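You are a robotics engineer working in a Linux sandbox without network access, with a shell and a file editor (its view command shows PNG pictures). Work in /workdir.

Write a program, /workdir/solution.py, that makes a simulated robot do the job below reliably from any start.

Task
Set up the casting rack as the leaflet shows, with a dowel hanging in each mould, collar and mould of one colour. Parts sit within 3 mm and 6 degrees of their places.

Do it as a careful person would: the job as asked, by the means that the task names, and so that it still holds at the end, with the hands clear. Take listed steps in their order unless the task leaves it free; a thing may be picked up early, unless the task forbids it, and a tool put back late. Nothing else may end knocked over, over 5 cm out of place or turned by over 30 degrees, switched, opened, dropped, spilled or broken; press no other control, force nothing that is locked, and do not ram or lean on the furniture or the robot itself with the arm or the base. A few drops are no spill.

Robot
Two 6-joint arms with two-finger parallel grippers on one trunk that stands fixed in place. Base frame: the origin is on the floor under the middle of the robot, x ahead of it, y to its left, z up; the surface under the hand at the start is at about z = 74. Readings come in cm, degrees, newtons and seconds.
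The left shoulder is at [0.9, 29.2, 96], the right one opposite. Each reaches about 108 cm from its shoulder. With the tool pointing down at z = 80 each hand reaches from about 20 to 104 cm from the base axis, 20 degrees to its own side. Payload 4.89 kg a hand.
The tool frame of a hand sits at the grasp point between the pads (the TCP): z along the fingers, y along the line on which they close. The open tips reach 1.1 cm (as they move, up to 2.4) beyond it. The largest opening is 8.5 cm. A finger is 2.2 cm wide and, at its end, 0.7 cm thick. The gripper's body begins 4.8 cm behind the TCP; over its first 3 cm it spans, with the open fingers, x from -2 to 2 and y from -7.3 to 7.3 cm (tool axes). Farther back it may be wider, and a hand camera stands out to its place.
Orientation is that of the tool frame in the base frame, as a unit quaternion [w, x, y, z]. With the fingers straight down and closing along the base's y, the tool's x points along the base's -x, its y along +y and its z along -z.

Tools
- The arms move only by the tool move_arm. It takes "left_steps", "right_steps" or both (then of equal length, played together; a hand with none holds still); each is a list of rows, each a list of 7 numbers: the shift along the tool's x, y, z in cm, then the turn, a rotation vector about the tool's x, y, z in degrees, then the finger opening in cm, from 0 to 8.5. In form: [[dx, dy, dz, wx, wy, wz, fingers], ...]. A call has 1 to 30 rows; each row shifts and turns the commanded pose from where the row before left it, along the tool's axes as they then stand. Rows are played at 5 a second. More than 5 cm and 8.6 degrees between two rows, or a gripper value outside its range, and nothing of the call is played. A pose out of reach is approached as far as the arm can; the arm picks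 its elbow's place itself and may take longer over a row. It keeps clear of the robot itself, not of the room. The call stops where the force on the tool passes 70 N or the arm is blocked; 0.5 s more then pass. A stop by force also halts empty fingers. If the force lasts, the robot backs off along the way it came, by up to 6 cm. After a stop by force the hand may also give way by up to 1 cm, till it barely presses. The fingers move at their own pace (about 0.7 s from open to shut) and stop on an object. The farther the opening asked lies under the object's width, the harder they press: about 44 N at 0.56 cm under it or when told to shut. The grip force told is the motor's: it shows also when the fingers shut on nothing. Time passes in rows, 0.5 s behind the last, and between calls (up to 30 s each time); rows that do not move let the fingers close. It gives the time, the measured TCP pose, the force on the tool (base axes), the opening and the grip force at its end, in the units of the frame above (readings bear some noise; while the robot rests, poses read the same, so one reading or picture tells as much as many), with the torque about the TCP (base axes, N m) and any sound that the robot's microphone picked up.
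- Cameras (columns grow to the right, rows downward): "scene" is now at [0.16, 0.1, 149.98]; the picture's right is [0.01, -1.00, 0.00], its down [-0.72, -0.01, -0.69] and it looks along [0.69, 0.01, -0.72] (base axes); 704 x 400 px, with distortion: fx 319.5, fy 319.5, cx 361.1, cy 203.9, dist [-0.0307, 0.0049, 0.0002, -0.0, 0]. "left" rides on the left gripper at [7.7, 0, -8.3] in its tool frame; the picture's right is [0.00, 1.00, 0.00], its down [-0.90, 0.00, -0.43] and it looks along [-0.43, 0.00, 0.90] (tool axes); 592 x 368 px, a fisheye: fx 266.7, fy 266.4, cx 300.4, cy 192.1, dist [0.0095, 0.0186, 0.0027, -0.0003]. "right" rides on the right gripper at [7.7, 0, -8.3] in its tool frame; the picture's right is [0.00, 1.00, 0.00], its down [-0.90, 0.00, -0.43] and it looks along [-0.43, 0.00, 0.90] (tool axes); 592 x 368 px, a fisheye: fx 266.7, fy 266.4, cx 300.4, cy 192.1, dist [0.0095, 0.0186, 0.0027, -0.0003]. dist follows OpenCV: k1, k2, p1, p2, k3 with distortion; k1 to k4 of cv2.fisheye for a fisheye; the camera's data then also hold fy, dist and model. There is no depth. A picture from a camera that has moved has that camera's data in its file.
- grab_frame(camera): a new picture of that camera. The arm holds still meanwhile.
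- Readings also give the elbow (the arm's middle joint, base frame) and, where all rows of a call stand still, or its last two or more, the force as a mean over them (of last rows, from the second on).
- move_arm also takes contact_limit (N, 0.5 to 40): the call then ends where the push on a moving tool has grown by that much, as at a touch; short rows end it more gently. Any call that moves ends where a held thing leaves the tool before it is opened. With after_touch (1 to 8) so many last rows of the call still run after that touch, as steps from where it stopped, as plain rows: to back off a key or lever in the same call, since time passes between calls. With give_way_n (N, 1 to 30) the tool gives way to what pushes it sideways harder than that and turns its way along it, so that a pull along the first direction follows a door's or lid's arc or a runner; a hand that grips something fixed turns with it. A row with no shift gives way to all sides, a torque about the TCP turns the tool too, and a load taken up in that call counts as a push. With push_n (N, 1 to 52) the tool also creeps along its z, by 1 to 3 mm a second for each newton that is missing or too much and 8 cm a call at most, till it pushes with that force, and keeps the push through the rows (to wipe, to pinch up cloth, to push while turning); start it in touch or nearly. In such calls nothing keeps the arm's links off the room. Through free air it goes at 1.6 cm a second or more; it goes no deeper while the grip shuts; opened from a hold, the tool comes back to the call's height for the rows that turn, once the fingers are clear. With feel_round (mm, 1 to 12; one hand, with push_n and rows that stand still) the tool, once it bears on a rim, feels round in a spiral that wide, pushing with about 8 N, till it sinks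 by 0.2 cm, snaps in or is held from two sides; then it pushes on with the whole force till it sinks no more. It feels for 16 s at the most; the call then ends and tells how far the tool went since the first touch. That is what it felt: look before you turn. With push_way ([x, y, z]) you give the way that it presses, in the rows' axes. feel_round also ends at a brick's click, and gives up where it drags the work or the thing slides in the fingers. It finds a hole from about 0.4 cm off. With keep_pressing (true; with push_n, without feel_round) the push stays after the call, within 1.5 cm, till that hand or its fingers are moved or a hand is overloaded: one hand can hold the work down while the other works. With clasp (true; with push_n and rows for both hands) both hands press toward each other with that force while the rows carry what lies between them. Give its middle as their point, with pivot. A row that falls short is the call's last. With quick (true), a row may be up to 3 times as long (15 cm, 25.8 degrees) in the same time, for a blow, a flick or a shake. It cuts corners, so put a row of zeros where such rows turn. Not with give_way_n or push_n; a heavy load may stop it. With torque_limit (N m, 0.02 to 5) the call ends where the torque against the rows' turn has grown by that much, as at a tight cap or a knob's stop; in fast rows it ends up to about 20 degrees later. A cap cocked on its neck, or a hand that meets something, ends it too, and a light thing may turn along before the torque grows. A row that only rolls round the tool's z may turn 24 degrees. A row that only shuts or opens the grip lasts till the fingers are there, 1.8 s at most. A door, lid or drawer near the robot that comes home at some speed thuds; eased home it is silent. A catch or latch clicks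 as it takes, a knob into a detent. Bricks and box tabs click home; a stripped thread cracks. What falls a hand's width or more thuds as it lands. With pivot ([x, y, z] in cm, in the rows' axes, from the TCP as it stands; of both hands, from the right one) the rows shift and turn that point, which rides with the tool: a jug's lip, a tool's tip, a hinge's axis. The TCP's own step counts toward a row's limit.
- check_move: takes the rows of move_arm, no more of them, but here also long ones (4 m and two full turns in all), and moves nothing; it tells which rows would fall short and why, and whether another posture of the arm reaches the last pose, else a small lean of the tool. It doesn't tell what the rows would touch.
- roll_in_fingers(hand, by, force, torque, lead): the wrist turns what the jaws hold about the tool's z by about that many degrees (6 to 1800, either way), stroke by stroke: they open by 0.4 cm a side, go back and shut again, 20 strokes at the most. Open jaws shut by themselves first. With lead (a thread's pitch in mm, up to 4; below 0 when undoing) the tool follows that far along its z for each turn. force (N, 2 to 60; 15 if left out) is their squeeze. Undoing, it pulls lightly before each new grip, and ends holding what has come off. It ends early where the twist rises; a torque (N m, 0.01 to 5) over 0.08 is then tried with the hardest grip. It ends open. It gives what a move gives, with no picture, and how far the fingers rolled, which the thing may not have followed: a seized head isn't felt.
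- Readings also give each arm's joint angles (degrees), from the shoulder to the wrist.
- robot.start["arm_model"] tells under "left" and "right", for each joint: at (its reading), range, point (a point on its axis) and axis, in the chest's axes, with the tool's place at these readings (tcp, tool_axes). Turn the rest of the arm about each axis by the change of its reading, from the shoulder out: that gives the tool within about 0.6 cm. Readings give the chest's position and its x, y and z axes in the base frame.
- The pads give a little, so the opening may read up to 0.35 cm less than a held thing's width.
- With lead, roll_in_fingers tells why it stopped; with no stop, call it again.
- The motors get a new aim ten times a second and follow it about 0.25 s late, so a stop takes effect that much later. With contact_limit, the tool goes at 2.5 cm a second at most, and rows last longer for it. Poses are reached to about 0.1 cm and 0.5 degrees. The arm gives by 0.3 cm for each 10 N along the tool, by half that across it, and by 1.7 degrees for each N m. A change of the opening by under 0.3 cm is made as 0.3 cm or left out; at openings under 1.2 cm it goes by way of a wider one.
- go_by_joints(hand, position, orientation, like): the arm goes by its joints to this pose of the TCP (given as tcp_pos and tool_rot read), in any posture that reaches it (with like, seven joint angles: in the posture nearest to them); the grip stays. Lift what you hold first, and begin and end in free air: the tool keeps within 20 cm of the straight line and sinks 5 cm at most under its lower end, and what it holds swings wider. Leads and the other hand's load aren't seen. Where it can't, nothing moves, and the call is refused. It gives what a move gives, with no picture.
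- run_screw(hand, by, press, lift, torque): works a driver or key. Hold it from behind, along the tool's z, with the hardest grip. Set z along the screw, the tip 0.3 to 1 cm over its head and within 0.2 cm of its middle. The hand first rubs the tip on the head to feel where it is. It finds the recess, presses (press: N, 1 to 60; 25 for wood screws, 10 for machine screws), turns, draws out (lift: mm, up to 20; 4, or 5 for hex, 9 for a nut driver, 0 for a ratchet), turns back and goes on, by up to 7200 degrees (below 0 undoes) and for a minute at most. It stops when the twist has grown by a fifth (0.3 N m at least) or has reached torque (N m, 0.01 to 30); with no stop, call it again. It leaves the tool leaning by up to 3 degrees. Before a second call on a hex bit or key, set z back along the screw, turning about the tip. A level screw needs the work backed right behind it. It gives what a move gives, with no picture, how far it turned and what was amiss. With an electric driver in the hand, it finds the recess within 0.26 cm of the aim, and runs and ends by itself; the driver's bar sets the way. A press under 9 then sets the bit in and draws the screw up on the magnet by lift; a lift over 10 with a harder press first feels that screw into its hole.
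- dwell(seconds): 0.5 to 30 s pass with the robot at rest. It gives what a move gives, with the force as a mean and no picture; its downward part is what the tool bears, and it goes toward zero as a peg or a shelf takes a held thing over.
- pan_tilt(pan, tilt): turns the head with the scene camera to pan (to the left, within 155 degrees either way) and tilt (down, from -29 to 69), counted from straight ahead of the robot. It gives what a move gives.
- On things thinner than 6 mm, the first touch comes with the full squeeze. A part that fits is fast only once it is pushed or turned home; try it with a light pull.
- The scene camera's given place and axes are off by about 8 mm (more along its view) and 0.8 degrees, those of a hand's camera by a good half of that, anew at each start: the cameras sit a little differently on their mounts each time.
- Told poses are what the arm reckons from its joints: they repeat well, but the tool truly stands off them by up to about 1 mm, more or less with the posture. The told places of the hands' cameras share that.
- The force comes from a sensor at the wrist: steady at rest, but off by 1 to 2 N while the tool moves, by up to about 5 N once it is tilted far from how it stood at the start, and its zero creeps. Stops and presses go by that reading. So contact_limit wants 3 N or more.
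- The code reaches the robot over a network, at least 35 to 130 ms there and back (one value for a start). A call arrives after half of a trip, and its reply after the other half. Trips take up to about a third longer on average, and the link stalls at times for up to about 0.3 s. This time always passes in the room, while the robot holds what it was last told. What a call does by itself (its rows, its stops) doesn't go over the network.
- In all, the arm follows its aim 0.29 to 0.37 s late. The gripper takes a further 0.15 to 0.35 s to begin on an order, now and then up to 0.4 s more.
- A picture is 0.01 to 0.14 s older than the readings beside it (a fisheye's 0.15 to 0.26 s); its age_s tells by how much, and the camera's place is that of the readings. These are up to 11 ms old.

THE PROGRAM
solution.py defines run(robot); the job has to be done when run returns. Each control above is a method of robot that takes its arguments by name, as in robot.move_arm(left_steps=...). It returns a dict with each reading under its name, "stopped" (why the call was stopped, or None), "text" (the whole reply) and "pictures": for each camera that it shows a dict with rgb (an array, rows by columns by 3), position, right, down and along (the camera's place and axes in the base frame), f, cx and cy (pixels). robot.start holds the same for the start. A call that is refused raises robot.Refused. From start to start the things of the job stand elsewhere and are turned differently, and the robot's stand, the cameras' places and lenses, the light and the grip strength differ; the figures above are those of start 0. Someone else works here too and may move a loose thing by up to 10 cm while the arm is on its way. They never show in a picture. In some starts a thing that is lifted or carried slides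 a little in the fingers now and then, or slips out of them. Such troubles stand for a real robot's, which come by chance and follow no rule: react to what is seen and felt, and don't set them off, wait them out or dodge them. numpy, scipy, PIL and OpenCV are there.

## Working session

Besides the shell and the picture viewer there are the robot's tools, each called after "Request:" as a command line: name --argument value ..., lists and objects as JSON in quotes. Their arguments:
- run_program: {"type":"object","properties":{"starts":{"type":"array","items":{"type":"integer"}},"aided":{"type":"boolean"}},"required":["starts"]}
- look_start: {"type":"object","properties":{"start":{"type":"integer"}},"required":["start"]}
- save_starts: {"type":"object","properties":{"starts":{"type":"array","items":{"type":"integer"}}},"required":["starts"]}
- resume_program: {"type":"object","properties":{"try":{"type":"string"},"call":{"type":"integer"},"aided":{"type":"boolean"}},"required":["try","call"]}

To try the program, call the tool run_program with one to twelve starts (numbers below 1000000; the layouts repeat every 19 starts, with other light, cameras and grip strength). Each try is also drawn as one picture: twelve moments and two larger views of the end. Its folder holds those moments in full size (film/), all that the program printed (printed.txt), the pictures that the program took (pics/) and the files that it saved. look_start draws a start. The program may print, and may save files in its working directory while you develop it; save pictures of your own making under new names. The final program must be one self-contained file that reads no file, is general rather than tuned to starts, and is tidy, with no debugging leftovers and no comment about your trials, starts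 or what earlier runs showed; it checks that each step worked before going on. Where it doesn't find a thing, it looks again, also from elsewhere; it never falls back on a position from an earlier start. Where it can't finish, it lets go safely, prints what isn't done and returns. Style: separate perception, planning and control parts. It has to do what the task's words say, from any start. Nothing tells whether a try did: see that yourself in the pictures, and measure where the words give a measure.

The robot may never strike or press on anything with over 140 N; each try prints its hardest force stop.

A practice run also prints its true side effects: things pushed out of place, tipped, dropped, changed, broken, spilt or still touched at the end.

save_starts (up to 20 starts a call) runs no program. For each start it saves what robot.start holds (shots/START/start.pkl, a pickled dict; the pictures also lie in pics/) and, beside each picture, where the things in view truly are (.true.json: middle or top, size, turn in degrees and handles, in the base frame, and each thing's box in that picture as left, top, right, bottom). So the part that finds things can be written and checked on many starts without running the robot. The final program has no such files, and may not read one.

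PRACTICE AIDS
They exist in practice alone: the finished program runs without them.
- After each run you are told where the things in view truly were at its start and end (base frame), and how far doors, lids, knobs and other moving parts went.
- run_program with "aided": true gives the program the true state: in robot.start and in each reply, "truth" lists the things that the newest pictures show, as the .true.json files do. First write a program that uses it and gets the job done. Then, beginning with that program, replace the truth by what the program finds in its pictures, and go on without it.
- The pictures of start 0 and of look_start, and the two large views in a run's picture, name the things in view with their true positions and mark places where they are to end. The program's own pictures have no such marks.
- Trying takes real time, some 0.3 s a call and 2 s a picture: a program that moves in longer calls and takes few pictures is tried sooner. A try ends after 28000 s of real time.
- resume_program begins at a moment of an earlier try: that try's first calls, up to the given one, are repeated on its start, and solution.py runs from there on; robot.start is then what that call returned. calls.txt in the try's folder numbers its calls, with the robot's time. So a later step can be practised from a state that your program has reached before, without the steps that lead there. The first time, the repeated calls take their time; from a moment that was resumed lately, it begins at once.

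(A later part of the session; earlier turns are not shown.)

View /workdir/v/a.png

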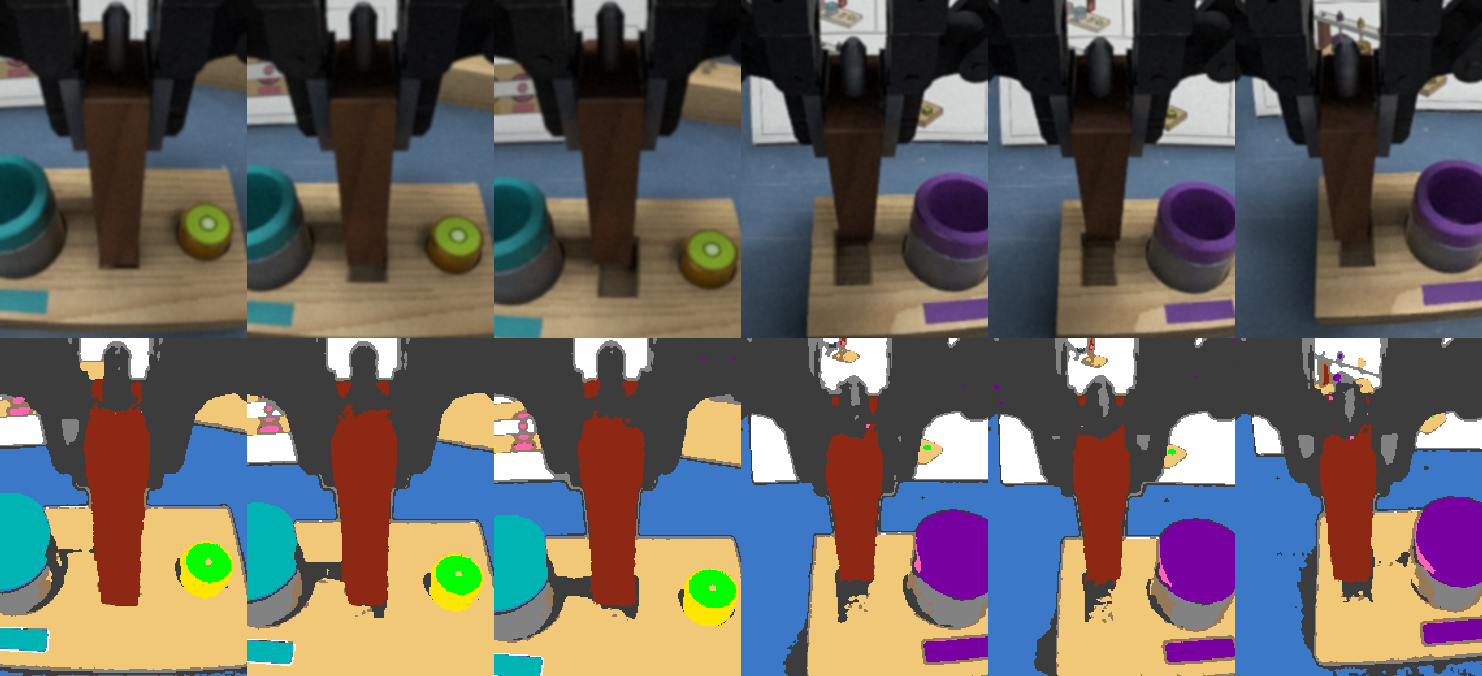

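```bash
cd /workdir; ls; ls src dev runs; wc -l src/*.py; cat build.py; cat src/00_head.py src/10_geometry.py src/20_parts.py
```

```text
build.py
dev
mont.py
pics
runs
shots
solution.py
src
start0
up.py
v
dev:
D1.pkl
D3.pkl
_all.py
ba.py
c1.py
cam0.py
e1.py
ed.py
h1.py
hook.py
lib.py
m1.py
m2.py
m3.py
m4.py
o1.py
p.sh
r.py
scene0.pkl
scene1.pkl
scene2.pkl
scene3.pkl
scene4.pkl
scene5.pkl
t1.py
t2.py
t3.py
t4.py
t5.py
z.py

runs:
002_start1
003_start1
004_start1
005_start0
005_start1
005_start2
005_start3
005_start4
005_start5
006_start0
007_start0
008_start0

src:
00_head.py
10_geometry.py
20_parts.py
30_perception.py
35_scene.py
40_planning.py
50_control.py
60_job.py
   14 src/00_head.py
  163 src/10_geometry.py
  192 src/20_parts.py
  432 src/30_perception.py
  185 src/35_scene.py
  303 src/40_planning.py
   79 src/50_control.py
  278 src/60_job.py
 1646 total
import glob,sys
dev='--dev' in sys.argv
parts=[open(f).read().rstrip('\n')+'\n' for f in sorted(glob.glob('/workdir/src/*.py'))]
src='\n\n'.join(parts)
if dev: src+=open('/workdir/dev/hook.py').read()
else: src=''.join(l for l in src.splitlines(True) if not l.rstrip().endswith('# dev'))
open('/workdir/solution.py','w').write(src)
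compile(src,'solution.py','exec'); print(len(src.splitlines()),'lines')
"""Sets up the casting rack as its leaflet shows.

The order is the leaflet's: spirit level, four jackets, four moulds, two uprights, the bar, four dowels.
Lengths are in cm, angles in degrees, forces in N, and places in the robot's base frame unless told otherwise.
"""

import itertools
import time
from collections import namedtuple

import cv2
import numpy as np
from scipy import ndimage
from scipy.spatial.transform import Rotation
# ---------------------------------------------------------------------------
# Geometry
# ---------------------------------------------------------------------------

EX, EY, EZ = np.eye(3)


def turn(vector):
    """Rotation matrix of a rotation vector in radians."""
    return cv2.Rodrigues(np.asarray(vector, float))[0]


def turn_vector(matrix):
    return Rotation.from_matrix(matrix).as_rotvec()


def about(axis, degrees):
    return turn(axis * np.radians(degrees))


def angle_between(a, b):
    return float(np.degrees(np.arctan2(np.linalg.norm(np.cross(a, b)), np.dot(a, b))))


def wrap(degrees, period=360.0):
    return (degrees + period / 2) % period - period / 2


def unit(vectors):
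    return vectors / (np.linalg.norm(vectors, axis=-1, keepdims=True) + 1e-12)


class Pose:
    """A rigid placement: position p (cm) and rotation matrix R, which products keep orthonormal."""

    def __init__(self, p=(0.0, 0.0, 0.0), R=np.eye(3)):
        self.p = np.array(p, float)
        self.R = R

    @staticmethod
    def flat(x, y, z, yaw=0.0):
        return Pose((x, y, z), about(EZ, yaw))

    def __mul__(self, other):
        R = self.R @ other.R
        return Pose(self.R @ other.p + self.p, 1.5 * R - 0.5 * R @ R.T @ R)

    def inverse(self):
        return Pose(-self.R.T @ self.p, self.R.T)

    def to_world(self, points):
        return np.asarray(points, float) @ self.R.T + self.p

    def to_local(self, points):
        return (np.asarray(points, float) - self.p) @ self.R

    def shifted(self, shift):
        return Pose(self.p + shift, self.R)

    def nudged(self, step):
        """Shifted by step[:3] (cm) and turned by step[3:] (degrees) in its own axes."""
        return self * Pose(step[:3], turn(np.radians(step[3:])))

    def step_to(self, other):
        """The step for which self.nudged(step) equals other."""
        return np.r_[self.to_local(other.p), np.degrees(turn_vector(self.R.T @ other.R))]

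    def toward(self, other, share):
        return self.nudged(self.step_to(other) * share)

    @property
    def yaw(self):
        return float(np.degrees(np.arctan2(self.R[1, 0], self.R[0, 0])))

    @property
    def tilt(self):
        return angle_between(self.R[:, 2], EZ)


def slab_span(origin, direction, low, high):
    """Where rays enter and leave the space between two parallel planes."""
    direction = np.where(np.abs(direction) < 1e-9, 1e-9, direction)
    a, b = (low - origin) / direction, (high - origin) / direction
    return np.minimum(a, b), np.maximum(a, b)


class Box:
    """A solid block between two corners."""

    def __init__(self, low, high):
        self.low, self.high = np.minimum(low, high).astype(float), np.maximum(low, high).astype(float)

    def distance(self, points):
        excess = np.maximum(self.low - points, points - self.high)
        return np.linalg.norm(np.maximum(excess, 0), axis=-1) + np.minimum(excess.max(-1), 0)

    def hides(self, points, eye, margin):
        enter, leave = slab_span(points, eye - points, self.low - margin, self.high + margin)
        return np.maximum(enter.max(-1), 0) < np.minimum(leave.min(-1), 1)

    def surface(self, spacing):
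        axes = [np.linspace(a, b, int(np.ceil((b - a) / spacing)) + 1) for a, b in zip(self.low, self.high)]
        grid = np.stack(np.meshgrid(*axes), -1).reshape(-1, 3)
        return grid[self.distance(grid) > -1e-6]


class Rod:
    """A solid cylinder along z."""

    def __init__(self, radius, bottom, top):
        self.radius, self.bottom, self.top = radius, bottom, top

    def distance(self, points):
        side = np.hypot(points[..., 0], points[..., 1]) - self.radius
        end = np.maximum(self.bottom - points[..., 2], points[..., 2] - self.top)
        return np.hypot(np.maximum(side, 0), np.maximum(end, 0)) + np.minimum(np.maximum(side, end), 0)

    def hides(self, points, eye, margin):
        ray = eye - points
        a = (ray[:, :2] ** 2).sum(1) + 1e-12
        middle = -(ray[:, :2] * points[:, :2]).sum(1) / a
        square = middle ** 2 - ((points[:, :2] ** 2).sum(1) - (self.radius + margin) ** 2) / a
        half = np.sqrt(np.maximum(square, 0))
        enter, leave = slab_span(points[:, 2], ray[:, 2], self.bottom - margin, self.top + margin)
        return np.maximum(np.maximum(enter, middle - half), 0) < np.minimum(np.minimum(leave, middle + half), 1)

    def surface(self, spacing):
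        count = max(6, int(np.ceil(2 * np.pi * self.radius / spacing)))
        angles = np.arange(count) * 2 * np.pi / count
        heights = np.linspace(self.bottom, self.top, int(np.ceil((self.top - self.bottom) / spacing)) + 1)
        return np.array([(self.radius * np.cos(a), self.radius * np.sin(a), z) for z in heights for a in angles])


def line(a, b, count):
    """Samples of a straight edge, as rows of point and tangent."""
    a, b = np.array(a, float), np.array(b, float)
    share = np.linspace(0.5, count - 0.5, count)[:, None] / count
    return np.hstack([a + share * (b - a), np.tile(unit(b - a), (count, 1))])


def ring(x, z, radius, count):
    angles = (np.arange(count) + 0.5) * 2 * np.pi / count
    c, s, zero = np.cos(angles), np.sin(angles), np.zeros(count)
    return np.stack([x + radius * c, radius * s, zero + z, -s, c, zero], 1)


def oblong(x, y, z, length, width, along, across):
    a, b, c, d = [(x + i * length / 2, y + j * width / 2, z) for i, j in ((-1, -1), (1, -1), (1, 1), (-1, 1))]
    return np.vstack([line(a, b, along), line(b, c, across), line(c, d, along), line(d, a, across)])


def block_edges(length, width, height, along, across, up):
    posts = [line((i * length / 2, j * width / 2, 0), (i * length / 2, j * width / 2, height), up)
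             for i in (-1, 1) for j in (-1, 1)]
    return np.vstack([oblong(0, 0, z, length, width, along, across) for z in (0, height)] + posts)


def flanks(eye, radius, bottom, top, count):
    """The two outlines of a cylinder along z, as seen from the eye."""
    spread = np.arccos(min(1.0, radius / max(np.hypot(eye[0], eye[1]), 1e-9)))
    angles = np.arctan2(eye[1], eye[0]) + np.array([-spread, spread])
    return np.vstack([line((x, y, bottom), (x, y, top), count)
                      for x, y in zip(radius * np.cos(angles), radius * np.sin(angles))])
# ---------------------------------------------------------------------------
# The kit and the hand
# ---------------------------------------------------------------------------

TABLE_Z = 74.0
HANDS = ("left", "right")
COLOURS = ("purple", "yellow", "pink", "teal")

RACK_MIDDLE = -2.3
STATIONS = 6.8 * np.array([-1.5, -0.5, 0.5, 1.5])
POSTS = np.array([-15.7, 15.7])
LEVEL_X = 18.0
LABEL_Y = -3.8
BASE_TOP = 2.2
LEVEL_FLOOR, RECESS_FLOOR, SLOT_FLOOR = 1.6, 1.3, 0.75
JACKET_TOP = 3.5
UPRIGHT_TOP = 9.9
PIN_TOP = 12.0
BAR_TOP = 1.35
COLLAR_FOOT = 9.2
DOWEL_STAND_FLOOR, BAR_REST_TOP = 0.5, 1.2

STANDING = np.eye(3)
ON_SIDE = about(EY, 90)
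ON_EDGE = about(EX, 90)
ON_HEAD = about(EX, 180)


class Shape:
    """What a kind of part looks like, in its own frame: z up, the origin under its middle.

    solids: its volume.  creases: its fixed edges.  barrels: the cylinders whose outlines show.
    painted: points that show its colour from any side.  period: the turn that maps it onto itself, 0 if round.
    """

    def __init__(self, name, solids, creases, painted, barrels=(), period=0, spacing=0.9):
        self.name, self.solids, self.barrels, self.period = name, solids, barrels, period
        self.creases = np.vstack(creases)
        self.painted = np.vstack(painted)[:, :3]
        self.skin = np.vstack([solid.surface(spacing) for solid in solids])
        self.middle = (self.skin.min(0) + self.skin.max(0)) / 2
        self.radius = np.linalg.norm(self.skin - self.middle, axis=1).max()

    def edges(self, eye):
        return np.vstack([self.creases] + [flanks(eye, *barrel) for barrel in self.barrels])

    def distance(self, points):
        return np.min([solid.distance(points) for solid in self.solids], axis=0)


def plain(name, *solids):
    """A shape that is only kept clear of."""
    return Shape(name, list(solids), [np.zeros((0, 6))], [np.zeros((0, 3))], period=360, spacing=10)


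BASE = Shape(
    "base", [Box((-20.3, -4.8, 0), (20.3, 4.8, BASE_TOP))],
    [oblong(0, 0, BASE_TOP, 40.6, 9.6, 60, 16), ring(LEVEL_X, BASE_TOP, 1.55, 12)]
    + [oblong(RACK_MIDDLE + x, LABEL_Y, BASE_TOP, 4.0, 1.2, 6, 3) for x in STATIONS]
    + [ring(RACK_MIDDLE + x, BASE_TOP, 2.65, 16) for x in STATIONS]
    + [oblong(RACK_MIDDLE + x, 0, BASE_TOP, 2.0, 3.82, 3, 5) for x in POSTS],
    [line((-19, y, BASE_TOP), (19, y, BASE_TOP), 20) for y in (-2.8, 3.2, 4.0)], period=360)
LEVEL = Shape(
    "spirit level", [Rod(1.38, 0, 1.8)],
    [ring(0, 1.82, 1.18, 20), ring(0, 1.63, 1.35, 12), ring(0, 1.83, 0.29, 16), ring(0, 0, 1.37, 32)],
    [ring(0, 1.8, 0.8, 12)], barrels=[(1.37, 0, 1.6, 4)])
JACKET = Shape(
    "jacket", [Rod(2.46, 0, 3.5)],
    [ring(0, 3.48, 2.47, 36), ring(0, 3.48, 2.22, 36), ring(0, 0, 2.46, 36)],
    [ring(0, z, 2.15, 10) for z in (1.0, 1.75, 2.5)], barrels=[(2.46, 0, 3.5, 7)])
MOULD = Shape(
    "mould", [Rod(2.4, 3.6, 4.8), Rod(2.08, 0, 3.6)],
    [ring(0, 4.8, 2.4, 36), ring(0, 4.82, 1.82, 36), ring(0, 3.6, 2.4, 24), ring(0, 0, 2.08, 32)],
    [ring(0, 4.7, 2.1, 12), ring(0, 4.0, 1.5, 8), ring(0, 2.0, 1.4, 8)],
    barrels=[(2.4, 3.6, 4.8, 3), (2.08, 0, 3.6, 6)])
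UPRIGHT = Shape(
    "upright", [Box((-0.9, -1.8, 0), (0.9, 1.8, UPRIGHT_TOP)), Rod(0.4, UPRIGHT_TOP, PIN_TOP)],
    [block_edges(1.8, 3.6, UPRIGHT_TOP, 5, 9, 14)],
    [line((0, y, 0.5), (0, y, 9.0), 8) for y in (-1.1, 0, 1.1)],
    barrels=[(0.4, UPRIGHT_TOP, 11.6, 4)], period=180)
BAR = Shape(
    "bar", [Box((-17.5, -1.5, 0), (17.5, 1.5, BAR_TOP))],
    [block_edges(35.0, 3.0, BAR_TOP, 50, 8, 2)]
    + [ring(x, BAR_TOP - 0.1, 0.36, 12) for x in STATIONS] + [ring(x, BAR_TOP - 0.1, 0.44, 12) for x in POSTS],
    [line((-17, y, BAR_TOP), (17, y, BAR_TOP), 20) for y in (-0.95, 0.95)], period=180)
DOWEL = Shape(
    "dowel", [Rod(0.89, COLLAR_FOOT, 10.8), Rod(0.3, 0, 11.8)],
    [ring(0, 11.85, 0.3, 10), ring(0, 10.8, 0.89, 24), ring(0, COLLAR_FOOT, 0.89, 24), ring(0, 0, 0.3, 16)],
    [ring(0, 9.6, 0.55, 8), ring(0, 10.1, 0.6, 8)],
    barrels=[(0.89, COLLAR_FOOT, 10.8, 4), (0.3, 0, COLLAR_FOOT, 14), (0.3, 10.8, 11.8, 2)])

LEAFLET_FOOT = Shape("leaflet foot", [Box((-21, 0, 0), (21, 3, 0.2))], [np.zeros((0, 6))],
                     [line((-20, 1, 0.1), (20, 1, 0.1), 10)], period=360)
LEAFLET = plain("leaflet", Box((-21.5, -0.2, 0), (21.5, 15, 32)))
LEAFLET_LEAN = 24.0

KIT = ([(UPRIGHT, "walnut", 2)] + [(shape, colour, 1) for shape in (MOULD, DOWEL) for colour in COLOURS]
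       + [(JACKET, "grey", 4), (LEVEL, "lime", 1), (BAR, "white", 1)])


class Body:
    """A thing on the table. seat is the place in the rack that it has been given, if any."""

    def __init__(self, shape, pose, colour=None):
        self.shape, self.pose, self.colour = shape, pose, colour
        self.seat = None

    def __str__(self):
        return f"{self.colour} {self.shape.name}" if self.shape in (MOULD, DOWEL) else self.shape.name

    @property
    def middle(self):
        return self.pose.to_world(self.shape.middle)

    def distance(self, points):
        return self.shape.distance(self.pose.to_local(points))

    @property
    def skin(self):
        return self.pose.to_world(self.shape.skin)

    @property
    def standing(self):
        return self.pose.tilt < 8

    def at(self, pose):
        return Body(self.shape, pose, self.colour)


class Seat:
    """A part's place in the rack: its x along the base, the height of its foot, and that at which it first engages."""

    def __init__(self, shape, colour, x, height, mouth, supports=()):
        self.shape, self.colour, self.supports = shape, colour, supports
        self.place = Pose((x, 0, height))
        self.depth = mouth - height
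        self.part = None

    def __str__(self):
        return str(Body(self.shape, self.place, self.colour))

    def target(self, base):
        """Where the part has to go, given where the parts that carry it really are."""
        nominal = base.pose * self.place
        if not self.supports:
            return nominal
        if self.shape is BAR:
            a, b = [seat.part.pose.to_world(PIN_TOP * EZ) for seat in self.supports]
            return Pose.flat(*(a + b)[:2] / 2, nominal.p[2], np.degrees(np.arctan2(*(b - a)[1::-1])))
        support = self.supports[0]
        designed = base.pose * support.place
        return aligned(support.shape, support.part.pose, designed) * designed.inverse() * nominal


def aligned(shape, pose, other):
    """Of the poses in which a shape looks just as in this one, the nearest to the other."""
    between = pose.R.T @ other.R
    angle = np.degrees(np.arctan2(between[1, 0] - between[0, 1], between[0, 0] + between[1, 1]))
    return pose * Pose.flat(0, 0, 0, angle - wrap(angle, shape.period) if shape.period else angle)


def rack_seats(labels):
    """The seats in the leaflet's order, as one list for each of its steps."""
    jackets = [Seat(JACKET, "grey", RACK_MIDDLE + x, RECESS_FLOOR, BASE_TOP) for x in STATIONS]
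    moulds = [Seat(MOULD, colour, RACK_MIDDLE + x, RECESS_FLOOR, RECESS_FLOOR + JACKET_TOP, [jacket])
              for x, colour, jacket in zip(STATIONS, labels, jackets)]
    uprights = [Seat(UPRIGHT, "walnut", RACK_MIDDLE + x, SLOT_FLOOR, BASE_TOP) for x in POSTS]
    bar = Seat(BAR, "white", RACK_MIDDLE, SLOT_FLOOR + UPRIGHT_TOP, SLOT_FLOOR + PIN_TOP, uprights)
    top = SLOT_FLOOR + UPRIGHT_TOP + BAR_TOP
    dowels = [Seat(DOWEL, colour, RACK_MIDDLE + x, top - COLLAR_FOOT, top, [bar]) for x, colour in zip(STATIONS, labels)]
    return [[Seat(LEVEL, "lime", LEVEL_X, LEVEL_FLOOR, BASE_TOP)], jackets, moulds, uprights, [bar], dowels]


WIDEST = 8.5
PAD_WIDTH, PAD_DEPTH = 2.2, 0.8
CAMERA_MOUNT = Pose((7.69, 0, -8.355), about(EY, -25.48) @ about(EZ, 90))


def fingertip(opening):
    """How far the tips reach beyond the TCP; they swing forward on their links as they close."""
    swing = np.sqrt(5.715 ** 2 - (3.76 - (WIDEST - opening) / 2) ** 2) - 4.3
    return min(2.4, 1.1 + swing)


def finger_solids(opening):
    """The fingers and their links, in the tool frame."""
    tip, inner = fingertip(opening), opening / 2
    return [box for side in (-1, 1) for box in (
        Box((-1.1, side * inner, tip), (1.1, side * (inner + 0.8), tip - 1.2)),
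        Box((-1.1, side * inner, tip - 0.9), (1.1, side * (inner + 1.45), tip - 3.8)),
        Box((-1.9, side * inner, tip - 3.7), (1.9, side * (inner + 3.05), tip - 6.0)),
        Box((-1.9, side * min(inner, 1.5), tip - 5.8), (1.9, side * max(inner + 3.05, 6.6), -9.5)))]
```

```bash
cd /workdir; cat src/30_perception.py
```

```text
# ---------------------------------------------------------------------------
# Perception: pictures
# ---------------------------------------------------------------------------

# Each material is a stretch in the plane of log(red / green) and log(blue / green), from lit to shaded.
HUES = {
    "table": ((-0.19, 0.17), (-0.27, 0.23)),
    "grey": ((-0.10, 0.11), (-0.11, 0.15)),
    "neutral": ((0.0, 0.0), (-0.02, 0.02)),
    "pine": ((0.08, -0.19), (0.24, -0.47)),
    "board": ((0.13, -0.12), (0.20, -0.20)),
    "walnut": ((0.26, -0.23), (0.44, -0.46)),
    "lime": ((-0.14, -0.55), (-0.24, -1.5)),
    "yellow": ((0.14, -0.8), (0.28, -2.2)),
    "teal": ((-0.62, 0.03), (-2.2, 0.05)),
    "purple": ((0.18, 0.32), (0.8, 1.15)),
    "pink": ((0.40, 0.19), (1.0, 0.42)),
}
MATERIALS = list(HUES) + ["white", "unseen"]
KINDRED = {"grey": ("neutral",), "white": ("neutral",), "walnut": ("board",), "pine": ("board",)}
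HUE_RANGE, HUE_STEP = 2.5, 0.01
TABLE_RGB = np.array([76.5, 95.0, 115.3], np.float32)
DARK_LEVEL, WHITE_LEVEL = 45.0, 135.0


def hue_table():
    """The nearest material for every pair of colour ratios."""
    axis = np.arange(-HUE_RANGE, HUE_RANGE + HUE_STEP / 2, HUE_STEP)
    grid = np.stack(np.meshgrid(axis, axis, indexing="ij"), -1)
    gaps = []
    for a, b in np.array(list(HUES.values())):
        share = np.clip((grid - a) @ (b - a) / np.dot(b - a, b - a), 0, 1)
        gaps.append(np.linalg.norm(grid - a - share[..., None] * (b - a), axis=-1))
    return np.argmin(gaps, axis=0).astype(np.uint8)


HUE_TABLE = hue_table()


def painted_as(labels, colour):
    """Which labels a thing of this colour may show, in shade or in light thrown back by its surroundings."""
    return np.isin(labels, [MATERIALS.index(material) for material in (colour,) + KINDRED.get(colour, ())])


def sample(image, pixels, mode=cv2.INTER_LINEAR):
    """The image's values at a two-dimensional array of pixel positions."""
    return cv2.remap(image, pixels.astype(np.float32), None, mode, borderMode=cv2.BORDER_REPLICATE)


class Camera:
    """A hand camera: how it sits off its told mount, and how it renders the table's blue."""

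    def __init__(self):
        self.error = Pose()
        self.table_rgb = None

    def balance(self, image):
        """The picture scaled so that the table has its reference colour."""
        pixels = image[::3, ::3].reshape(-1, 3)
        first = self.table_rgb is None
        if first:
            blueness = np.log((pixels[:, 2] + 5) / (pixels[:, 0] + 5))
            bluish = (pixels[:, 1] > pixels[:, 0]) & (pixels[:, 2] > 1.08 * pixels[:, 1]) & (pixels[:, 1] > 40)
            chosen = pixels[bluish & (blueness > 0.24)]
            self.table_rgb = np.median(chosen, axis=0) if len(chosen) > 200 else TABLE_RGB
        table = pixels[classify(pixels * TABLE_RGB / self.table_rgb) == MATERIALS.index("table")]
        if len(table) > 0.06 * len(pixels):
            seen = np.median(table, axis=0)
            cast = self.table_rgb / self.table_rgb[1]
            self.table_rgb = seen[1] * (cast + (1.0 if first else 0.15) * (seen / seen[1] - cast))
        return image * (TABLE_RGB / self.table_rgb).astype(np.float32)


def classify(image):
    logs = np.log(image + 8)
    red, blue = [np.round((np.clip(logs[..., k] - logs[..., 1], -HUE_RANGE, HUE_RANGE) + HUE_RANGE) / HUE_STEP)
                 .astype(int) for k in (0, 2)]
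    labels = HUE_TABLE[red, blue]
    pale = np.isin(labels, [MATERIALS.index("neutral"), MATERIALS.index("grey")])
    labels[pale & (image[..., 1] > WHITE_LEVEL)] = MATERIALS.index("white")
    dull = np.isin(labels, [MATERIALS.index(material) for material in ("table", "neutral", "board", "pine")])
    labels[dull & (image[..., 1] < DARK_LEVEL)] = MATERIALS.index("grey")
    return labels


class View:
    """One picture of a hand's fisheye camera, with its gradients and its materials."""

    LENS_CIRCLE = 1.08

    def __init__(self, picture, camera, opening):
        u, _, vt = np.linalg.svd(np.stack([picture["right"], picture["down"], picture["along"]], 1))
        self.told = Pose(picture["position"], u @ vt)
        self.tool = self.told * CAMERA_MOUNT.inverse()
        self.camera, self.opening = camera, opening
        self.focal = np.array([picture["f"], picture["fy"]], float)
        self.centre = np.array([picture["cx"], picture["cy"]], float)
        self.distortion = np.array(picture["dist"], float)
        raw = np.asarray(picture["rgb"], np.float32)
        self.size = np.array(raw.shape[1::-1])
        self.image = camera.balance(cv2.GaussianBlur(raw, (0, 0), 0.6))
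        self.labels = classify(cv2.GaussianBlur(self.image, (0, 0), 0.9))
        self.gx = cv2.Sobel(self.image, cv2.CV_32F, 1, 0, ksize=3) / 8
        self.gy = cv2.Sobel(self.image, cv2.CV_32F, 0, 1, ksize=3) / 8
        tensor = np.stack([(a * b).sum(-1) for a, b in ((self.gx, self.gx), (self.gx, self.gy), (self.gy, self.gy))], -1)
        tensor = cv2.GaussianBlur(tensor, (0, 0), 0.8)
        self.edginess = tensor / (tensor[..., :1] + tensor[..., 2:] + 25.0)

    @property
    def pose(self):
        return self.told * self.camera.error

    def project(self, points):
        local = self.pose.to_local(points)
        side = np.hypot(local[..., 0], local[..., 1]) + 1e-9
        angle = np.arctan2(side, local[..., 2])
        bent = angle * np.polyval(np.r_[self.distortion[::-1], 1.0], angle ** 2)
        return local[..., :2] * (bent / side)[..., None] * self.focal + self.centre

    def shows(self, points, bodies=(), margin=0.25):
        """Which points lie in the picture, hidden neither by the fingers nor by these bodies."""
        pixels, eye = self.project(points), self.pose.p
        shown = (pixels > 4).all(1) & (pixels < self.size - 5).all(1)
        shown &= np.linalg.norm((pixels - self.centre) / self.focal, axis=1) < self.LENS_CIRCLE
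        for pose, solids in [(self.tool, finger_solids(self.opening))] + [(b.pose, b.shape.solids) for b in bodies]:
            local, local_eye = pose.to_local(points), pose.to_local(eye)
            for solid in solids:
                shown &= ~solid.hides(local, local_eye, margin)
        return shown

    def materials(self, points, bodies=()):
        found = sample(self.labels, self.project(points)[None], cv2.INTER_NEAREST)[0]
        return np.where(self.shows(points, bodies, 0.1), found, MATERIALS.index("unseen"))

    def outline(self, body, others):
        """The visible edge samples of a body: points in its own frame, their pixels and the edges' normals there."""
        eye = body.pose.to_local(self.pose.p)
        edges = body.shape.edges(eye)
        lifted = edges[:, :3] + 0.25 * unit(eye - edges[:, :3])
        shown = self.shows(body.pose.to_world(lifted), others, 0.15)
        for solid in body.shape.solids:
            shown &= ~solid.hides(lifted, eye, -0.02)
        points, tangents = edges[shown, :3], edges[shown, 3:]
        pixels = self.project(body.pose.to_world(points))
        along = unit(self.project(body.pose.to_world(points + 0.01 * tangents)) - pixels)
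        return points, pixels, along[:, ::-1] * (1, -1)

    def nearest_edges(self, pixels, normals, reach):
        """For each sample the offset along its normal to the likeliest edge, and a weight from 0 to 1."""
        steps = np.arange(-reach - 0.5, reach + 0.51, 0.5)
        slope = 0
        for aside in (-1, 0, 1):
            spots = (pixels + aside * normals[:, ::-1] * (-1, 1))[:, None] + steps[:, None] * normals[:, None]
            slope = slope + sum(sample(gradient, spots, cv2.INTER_CUBIC) * normals[:, k, None, None]
                                for k, gradient in enumerate((self.gx, self.gy)))
        strength = np.linalg.norm(slope, axis=2) / 3
        before, here, after = strength[:, :-2], strength[:, 1:-1], strength[:, 2:]
        merit = ((here >= before) & (here > after)) * np.sqrt(here) * np.exp(-(steps[1:-1] / reach) ** 2)
        best = np.arange(len(pixels)), merit.argmax(1)
        bend = np.minimum(before[best] - 2 * here[best] + after[best], -1e-6)
        offsets = steps[1:-1][best[1]] + np.clip(0.25 * (before[best] - after[best]) / bend, -0.5, 0.5)
        return offsets, (merit[best] > 0) * np.clip((here[best] - 1.0) / 4.0, 0, 1)


# ---------------------------------------------------------------------------
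# Perception: fitting the parts' edges to the pictures
# ---------------------------------------------------------------------------

PIXEL_NOISE = 0.8
FINE = (3, 2, 1.5, 1.5)
COARSE = (6, 4, 3, 2, 1.5, 1.5)
ON_TABLE = np.array([1.0, 1.0, 0, 0, 0, 10.0])

Evidence = namedtuple("Evidence", "edges paint count")


def adjust(apply, spread, body, views, others, reaches):
    """Finds the step for apply() that lays the body's edges on those of the pictures.

    spread is how far each component of the step is expected to go; components with none stay at zero.
    """
    free = np.flatnonzero(spread)
    prior = np.diag(1 / spread[free] ** 2)
    step = np.zeros(len(spread))
    for reach in reaches:
        apply(step)
        matches = []
        for view in views:
            points, pixels, normals = view.outline(body, others)
            if len(points):
                matches.append((view, points, pixels, normals, *view.nearest_edges(pixels, normals, reach)))
        if not matches:
            break
        offsets, trust = [np.concatenate([match[k] for match in matches]) for k in (4, 5)]
        slopes = []
        for k in free:
            apply(step + 1e-3 * np.eye(len(step))[k])
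            slopes.append(np.concatenate([((view.project(body.pose.to_world(points)) - pixels) * normals).sum(1)
                                          for view, points, pixels, normals, _, _ in matches]) / 1e-3)
        slopes = np.stack(slopes, 1)
        change = np.zeros(len(free))
        for scale in (0.6 * reach, 0.35 * reach, 0.3 * reach):
            weights = trust / (1 + ((offsets - slopes @ change) / scale) ** 2) / PIXEL_NOISE ** 2
            change = np.linalg.solve(slopes.T @ (slopes * weights[:, None]) + prior,
                                     slopes.T @ (weights * offsets) - prior @ step[free])
        step[free] += change
    apply(step)
    return step


def fit(body, views, others, spread, reaches=FINE, pivot=None):
    """A copy of the body, moved onto its edges. The freedom is given in the pivot's axes (the table's if none)."""
    pivot = pivot or Pose(body.middle)
    moved, carried = body.at(body.pose), pivot.inverse() * body.pose

    def apply(step):
        moved.pose = pivot.nudged(step) * carried

    adjust(apply, np.asarray(spread, float), moved, views, others, reaches)
    return moved


def evidence(body, views, others):
    """The shares of the body's visible edges and paint that the pictures bear out, and the count of edge samples."""
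    hits, paint = [np.zeros(0)], [np.zeros(0)]
    for view in views:
        _, pixels, normals = view.outline(body, others)
        if len(pixels):
            tolerance = 0.55 + 0.05 * view.focal[0] / max(10, np.linalg.norm(body.middle - view.pose.p))
            offsets, trust = view.nearest_edges(pixels, normals, 2)
            hits.append(np.minimum(1, 2 * trust) * (np.abs(offsets) < tolerance))
        found = view.materials(body.pose.to_world(body.shape.painted), others)
        paint.append(painted_as(found[found != MATERIALS.index("unseen")], body.colour))
    hits, paint = np.concatenate(hits), np.concatenate(paint)
    return Evidence(hits.sum() / (len(hits) + 3), (paint.sum() + 0.5) / (len(paint) + 1), len(hits))


def convincing(found):
    return found.count >= 20 and found.edges > 0.55 and found.paint > 0.3


def scan(body, poses, shifts, views, others, paint_weight=0.4):
    """A copy of the body at the one of these poses, plus one of these shifts, that suits the pictures best."""
    best, best_score = body, -np.inf
    for pose in poses:
        trial = body.at(pose)
        edge_sum, edge_count, paint_sum, paint_count = np.zeros(len(shifts)), 10, 0, 2
        for view in views:
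            points, _, normals = view.outline(trial, others)
            if len(points):
                tensor = sample(view.edginess, view.project(pose.to_world(points) + shifts[:, None]))
                across = np.stack([normals[:, 0] ** 2 - 0.3, 2 * normals.prod(1), normals[:, 1] ** 2 - 0.3], 1)
                edge_sum, edge_count = edge_sum + (tensor * across).sum((1, 2)), edge_count + len(points)
            painted = pose.to_world(body.shape.painted)
            painted = painted[view.shows(painted, others, 0.1)]
            if len(painted):
                found = sample(view.labels, view.project(painted + shifts[:, None]), cv2.INTER_NEAREST)
                paint_sum = paint_sum + painted_as(found, body.colour).sum(1)
                paint_count += len(painted)
        scores = edge_sum / edge_count + paint_weight * paint_sum / paint_count
        if scores.max() > best_score:
            best, best_score = body.at(pose.shifted(shifts[scores.argmax()])), scores.max()
    return best


def shift_grid(a, b, reach, spacing):
    steps = np.arange(-reach, reach + spacing / 2, spacing)
    return np.array([i * a + j * b for i in steps for j in steps])


def turned(body, degrees):
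    """The body's pose, turned about the vertical through its middle."""
    middle = body.middle
    return Pose(middle, about(EZ, degrees)) * body.pose.shifted(-middle)


def best_views(body, views, others, count):
    """Those of the views that show the most of the body from nearest."""
    def worth(view):
        return len(view.outline(body, others)[0]) / np.linalg.norm(view.pose.p - body.middle) ** 1.5

    return sorted(views, key=worth, reverse=True)[:count]


def calibrate(base, cameras, views):
    """Fits the base's place and the cameras' mounts together. Returns the base."""
    first, errors = base.pose, [camera.error for camera in cameras]
    moved = base.at(first)

    def apply(step):
        moved.pose = first.nudged(step[:6])
        for k, camera in enumerate(cameras):
            camera.error = errors[k].nudged(step[6 * k + 6:6 * k + 12])

    spread = np.r_[ON_TABLE, np.tile([0.6, 0.6, 0.6, 0.5, 0.5, 0.5], len(cameras))]
    adjust(apply, spread, moved, views, (), (16, 14, 12, 10, 8, 6, 4, 3, 2, 2))
    return moved


# ---------------------------------------------------------------------------
# Perception: searching the table
# ---------------------------------------------------------------------------

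class Chart:
    """What several views show in level slices over an area, on a grid."""

    CELL = 0.5

    def __init__(self, views, low, high):
        self.views = views
        self.origin = np.array(low, float)
        axes = [np.arange(a, b, self.CELL) for a, b in zip(low, high)]
        self.cells = np.stack(np.meshgrid(*axes, indexing="ij"), -1)
        self.slices = {}

    def slice(self, height):
        """For each view the material that it shows at each cell, and how much that counts."""
        if height not in self.slices:
            points = np.dstack([self.cells, np.full(self.cells.shape[:2], TABLE_Z + height)])
            self.slices[height] = [
                (sample(view.labels, view.project(points), cv2.INTER_NEAREST),
                 view.shows(points.reshape(-1, 3)).reshape(points.shape[:2])
                 * (30 / np.linalg.norm(points - view.pose.p, axis=-1)) ** 2) for view in self.views]
        return self.slices[height]

    def share(self, material, height):
        layers = self.slice(round(height, 1))
        hits = sum((labels == MATERIALS.index(material)) * weight for labels, weight in layers)
        return (hits / (sum(weight for _, weight in layers) + 0.05)).astype(np.float32)

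    def spots(self, shape, colour, rest, yaws, allowed, count):
        """Likely poses of a shape that rests so: where its sections show its colour and their surroundings don't."""
        heights = rest.to_world(shape.painted)[:, 2]
        heights = np.unique(np.round(np.percentile(heights, (15, 50, 85)), 1))
        steps = self.CELL * np.arange(-int(shape.radius / self.CELL) - 4, int(shape.radius / self.CELL) + 5)
        patch = np.stack(np.meshgrid(steps, steps, [0.0], indexing="ij"), -1)[:, :, 0]
        shares = [self.share(colour, height) for height in heights]
        poses = [Pose(R=about(EZ, yaw)) * rest for yaw in yaws]
        scores = np.zeros((len(poses),) + self.cells.shape[:2])
        for score, pose in zip(scores, poses):
            for height, share in zip(heights, shares):
                gap = shape.distance(pose.to_local(patch + (height - 0.1) * EZ))
                inside, around = gap < 0.05, (gap > 0.4) & (gap < 1.5)
                kernel = inside / max(inside.sum(), 1) - 0.7 * around / around.sum()
                score += cv2.filter2D(share, -1, kernel.astype(np.float32)) / len(heights)
        best = scores.max(0) * allowed
        peaks = np.argwhere((best == ndimage.maximum_filter(best, 7)) & (best > 0.12))
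        peaks = sorted(map(tuple, peaks), key=lambda cell: -best[cell])[:count]
        return [poses[scores[:, i, j].argmax()].shifted(np.r_[self.cells[i, j], TABLE_Z]) for i, j in peaks]


class Clutter:
    """The wooden stands and rests, carved out of the views and kept as a field of distances."""

    LAYERS = 9

    def __init__(self, chart, allowed, bodies):
        self.origin = np.r_[chart.origin, TABLE_Z]
        taken = allowed & (chart.share("table", 0.0) < 0.5)
        volume = np.zeros(taken.shape + (self.LAYERS + 8,), bool)
        for layer in range(self.LAYERS):
            cells = chart.cells[taken]
            if not len(cells):
                break
            points = np.c_[cells, np.full(len(cells), TABLE_Z + layer * Chart.CELL)]
            found = np.array([view.materials(points, bodies) for view in chart.views])
            seen = found != MATERIALS.index("unseen")
            solid = seen & (found != MATERIALS.index("table")) & (found != MATERIALS.index("grey"))
            taken[taken] = solid.sum(0) > 0.85 * seen.sum(0)
            volume[..., layer] = taken = ndimage.binary_opening(taken, np.ones((2, 2)))
        volume[0, 0, 0] = True
        self.gaps = ((ndimage.distance_transform_edt(~volume) - 0.5) * Chart.CELL).astype(np.float32)

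    def distance(self, points):
        cells = np.moveaxis((points - self.origin) / Chart.CELL, -1, 0)
        return ndimage.map_coordinates(self.gaps, cells, order=1, mode="nearest")


def resting(shape, attitude, lift=0.0):
    """The pose of a shape that lies in this attitude on a level plane, with its middle over the origin."""
    middle = attitude @ shape.middle
    return Pose((-middle[0], -middle[1], lift - (shape.skin @ attitude.T)[:, 2].min()), attitude)


def find_table(chart):
    """The blue table top as its pose and its half sizes, with x pointing away from the robot."""
    blue = ndimage.binary_opening(chart.share("table", 0.0) > 0.5, iterations=2)
    regions, count = ndimage.label(ndimage.binary_dilation(blue, iterations=4))
    if not count:
        return None
    cells = chart.cells[blue & (regions == 1 + np.bincount(regions[regions > 0] - 1).argmax())]
    frame = Pose.flat(0, 0, TABLE_Z, wrap(cv2.minAreaRect(cells.astype(np.float32))[2], 90))
    low, high = np.percentile(cells @ frame.R[:2, :2], (0.1, 99.9), axis=0)
    return frame * Pose(np.r_[(low + high) / 2, 0]), (high - low) / 2 + Chart.CELL


def read_labels(base, views):
    """The colour of the label at each station of the base, and how clearly the least clear one shows."""
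    votes = np.zeros((len(STATIONS), len(COLOURS)))
    for station, x in enumerate(RACK_MIDDLE + STATIONS):
        points = base.pose.to_world(line((x - 1.5, LABEL_Y, BASE_TOP), (x + 1.5, LABEL_Y, BASE_TOP), 6)[:, :3])
        found = np.concatenate([view.materials(points) for view in views])
        found = found[found != MATERIALS.index("unseen")]
        votes[station] = [(found == MATERIALS.index(colour)).sum() / max(len(found), 1) for colour in COLOURS]
    stations = np.arange(len(STATIONS))
    order = max(itertools.permutations(stations), key=lambda order: votes[stations, order].sum())
    return [COLOURS[k] for k in order], votes[stations, order].min()


def find_base(chart):
    """The base's rough pose, from cameras that need not be calibrated yet."""
    best, best_score = None, 0.0
    everywhere = np.ones(chart.cells.shape[:2])
    for pose in chart.spots(BASE, "pine", resting(BASE, STANDING), np.arange(0, 180, 3), everywhere, 3):
        for half_turn in (0, 180):
            base = Body(BASE, pose * Pose.flat(0, 0, 0, half_turn), "pine")
            score = 0
            for view in best_views(base, chart.views, (), 2):
                seen = scan(base, [turned(base, a) for a in (-3, 0, 3)], shift_grid(EX, EY, 2.0, 0.4), [view], ())
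                score += read_labels(seen, [view])[1] + evidence(seen, [view], ()).paint
            if score > best_score:
                best, best_score = base, score
    return best if best_score > 1.2 else None


def find_leaflet(chart, base):
    """The leaflet, which leans back from a line behind the base."""
    behind = base.pose.to_local(np.dstack([chart.cells, np.zeros(chart.cells.shape[:2])]))[..., 1]
    away = np.sign(base.pose.R[0, 1])
    yaws = -90 + np.arange(-12, 12.1, 1.5)
    poses = chart.spots(LEAFLET_FOOT, "white", resting(LEAFLET_FOOT, STANDING), yaws, behind * away > 5, 1)
    return Body(LEAFLET, poses[0] * Pose(R=about(EX, -LEAFLET_LEAN))) if poses else None
```

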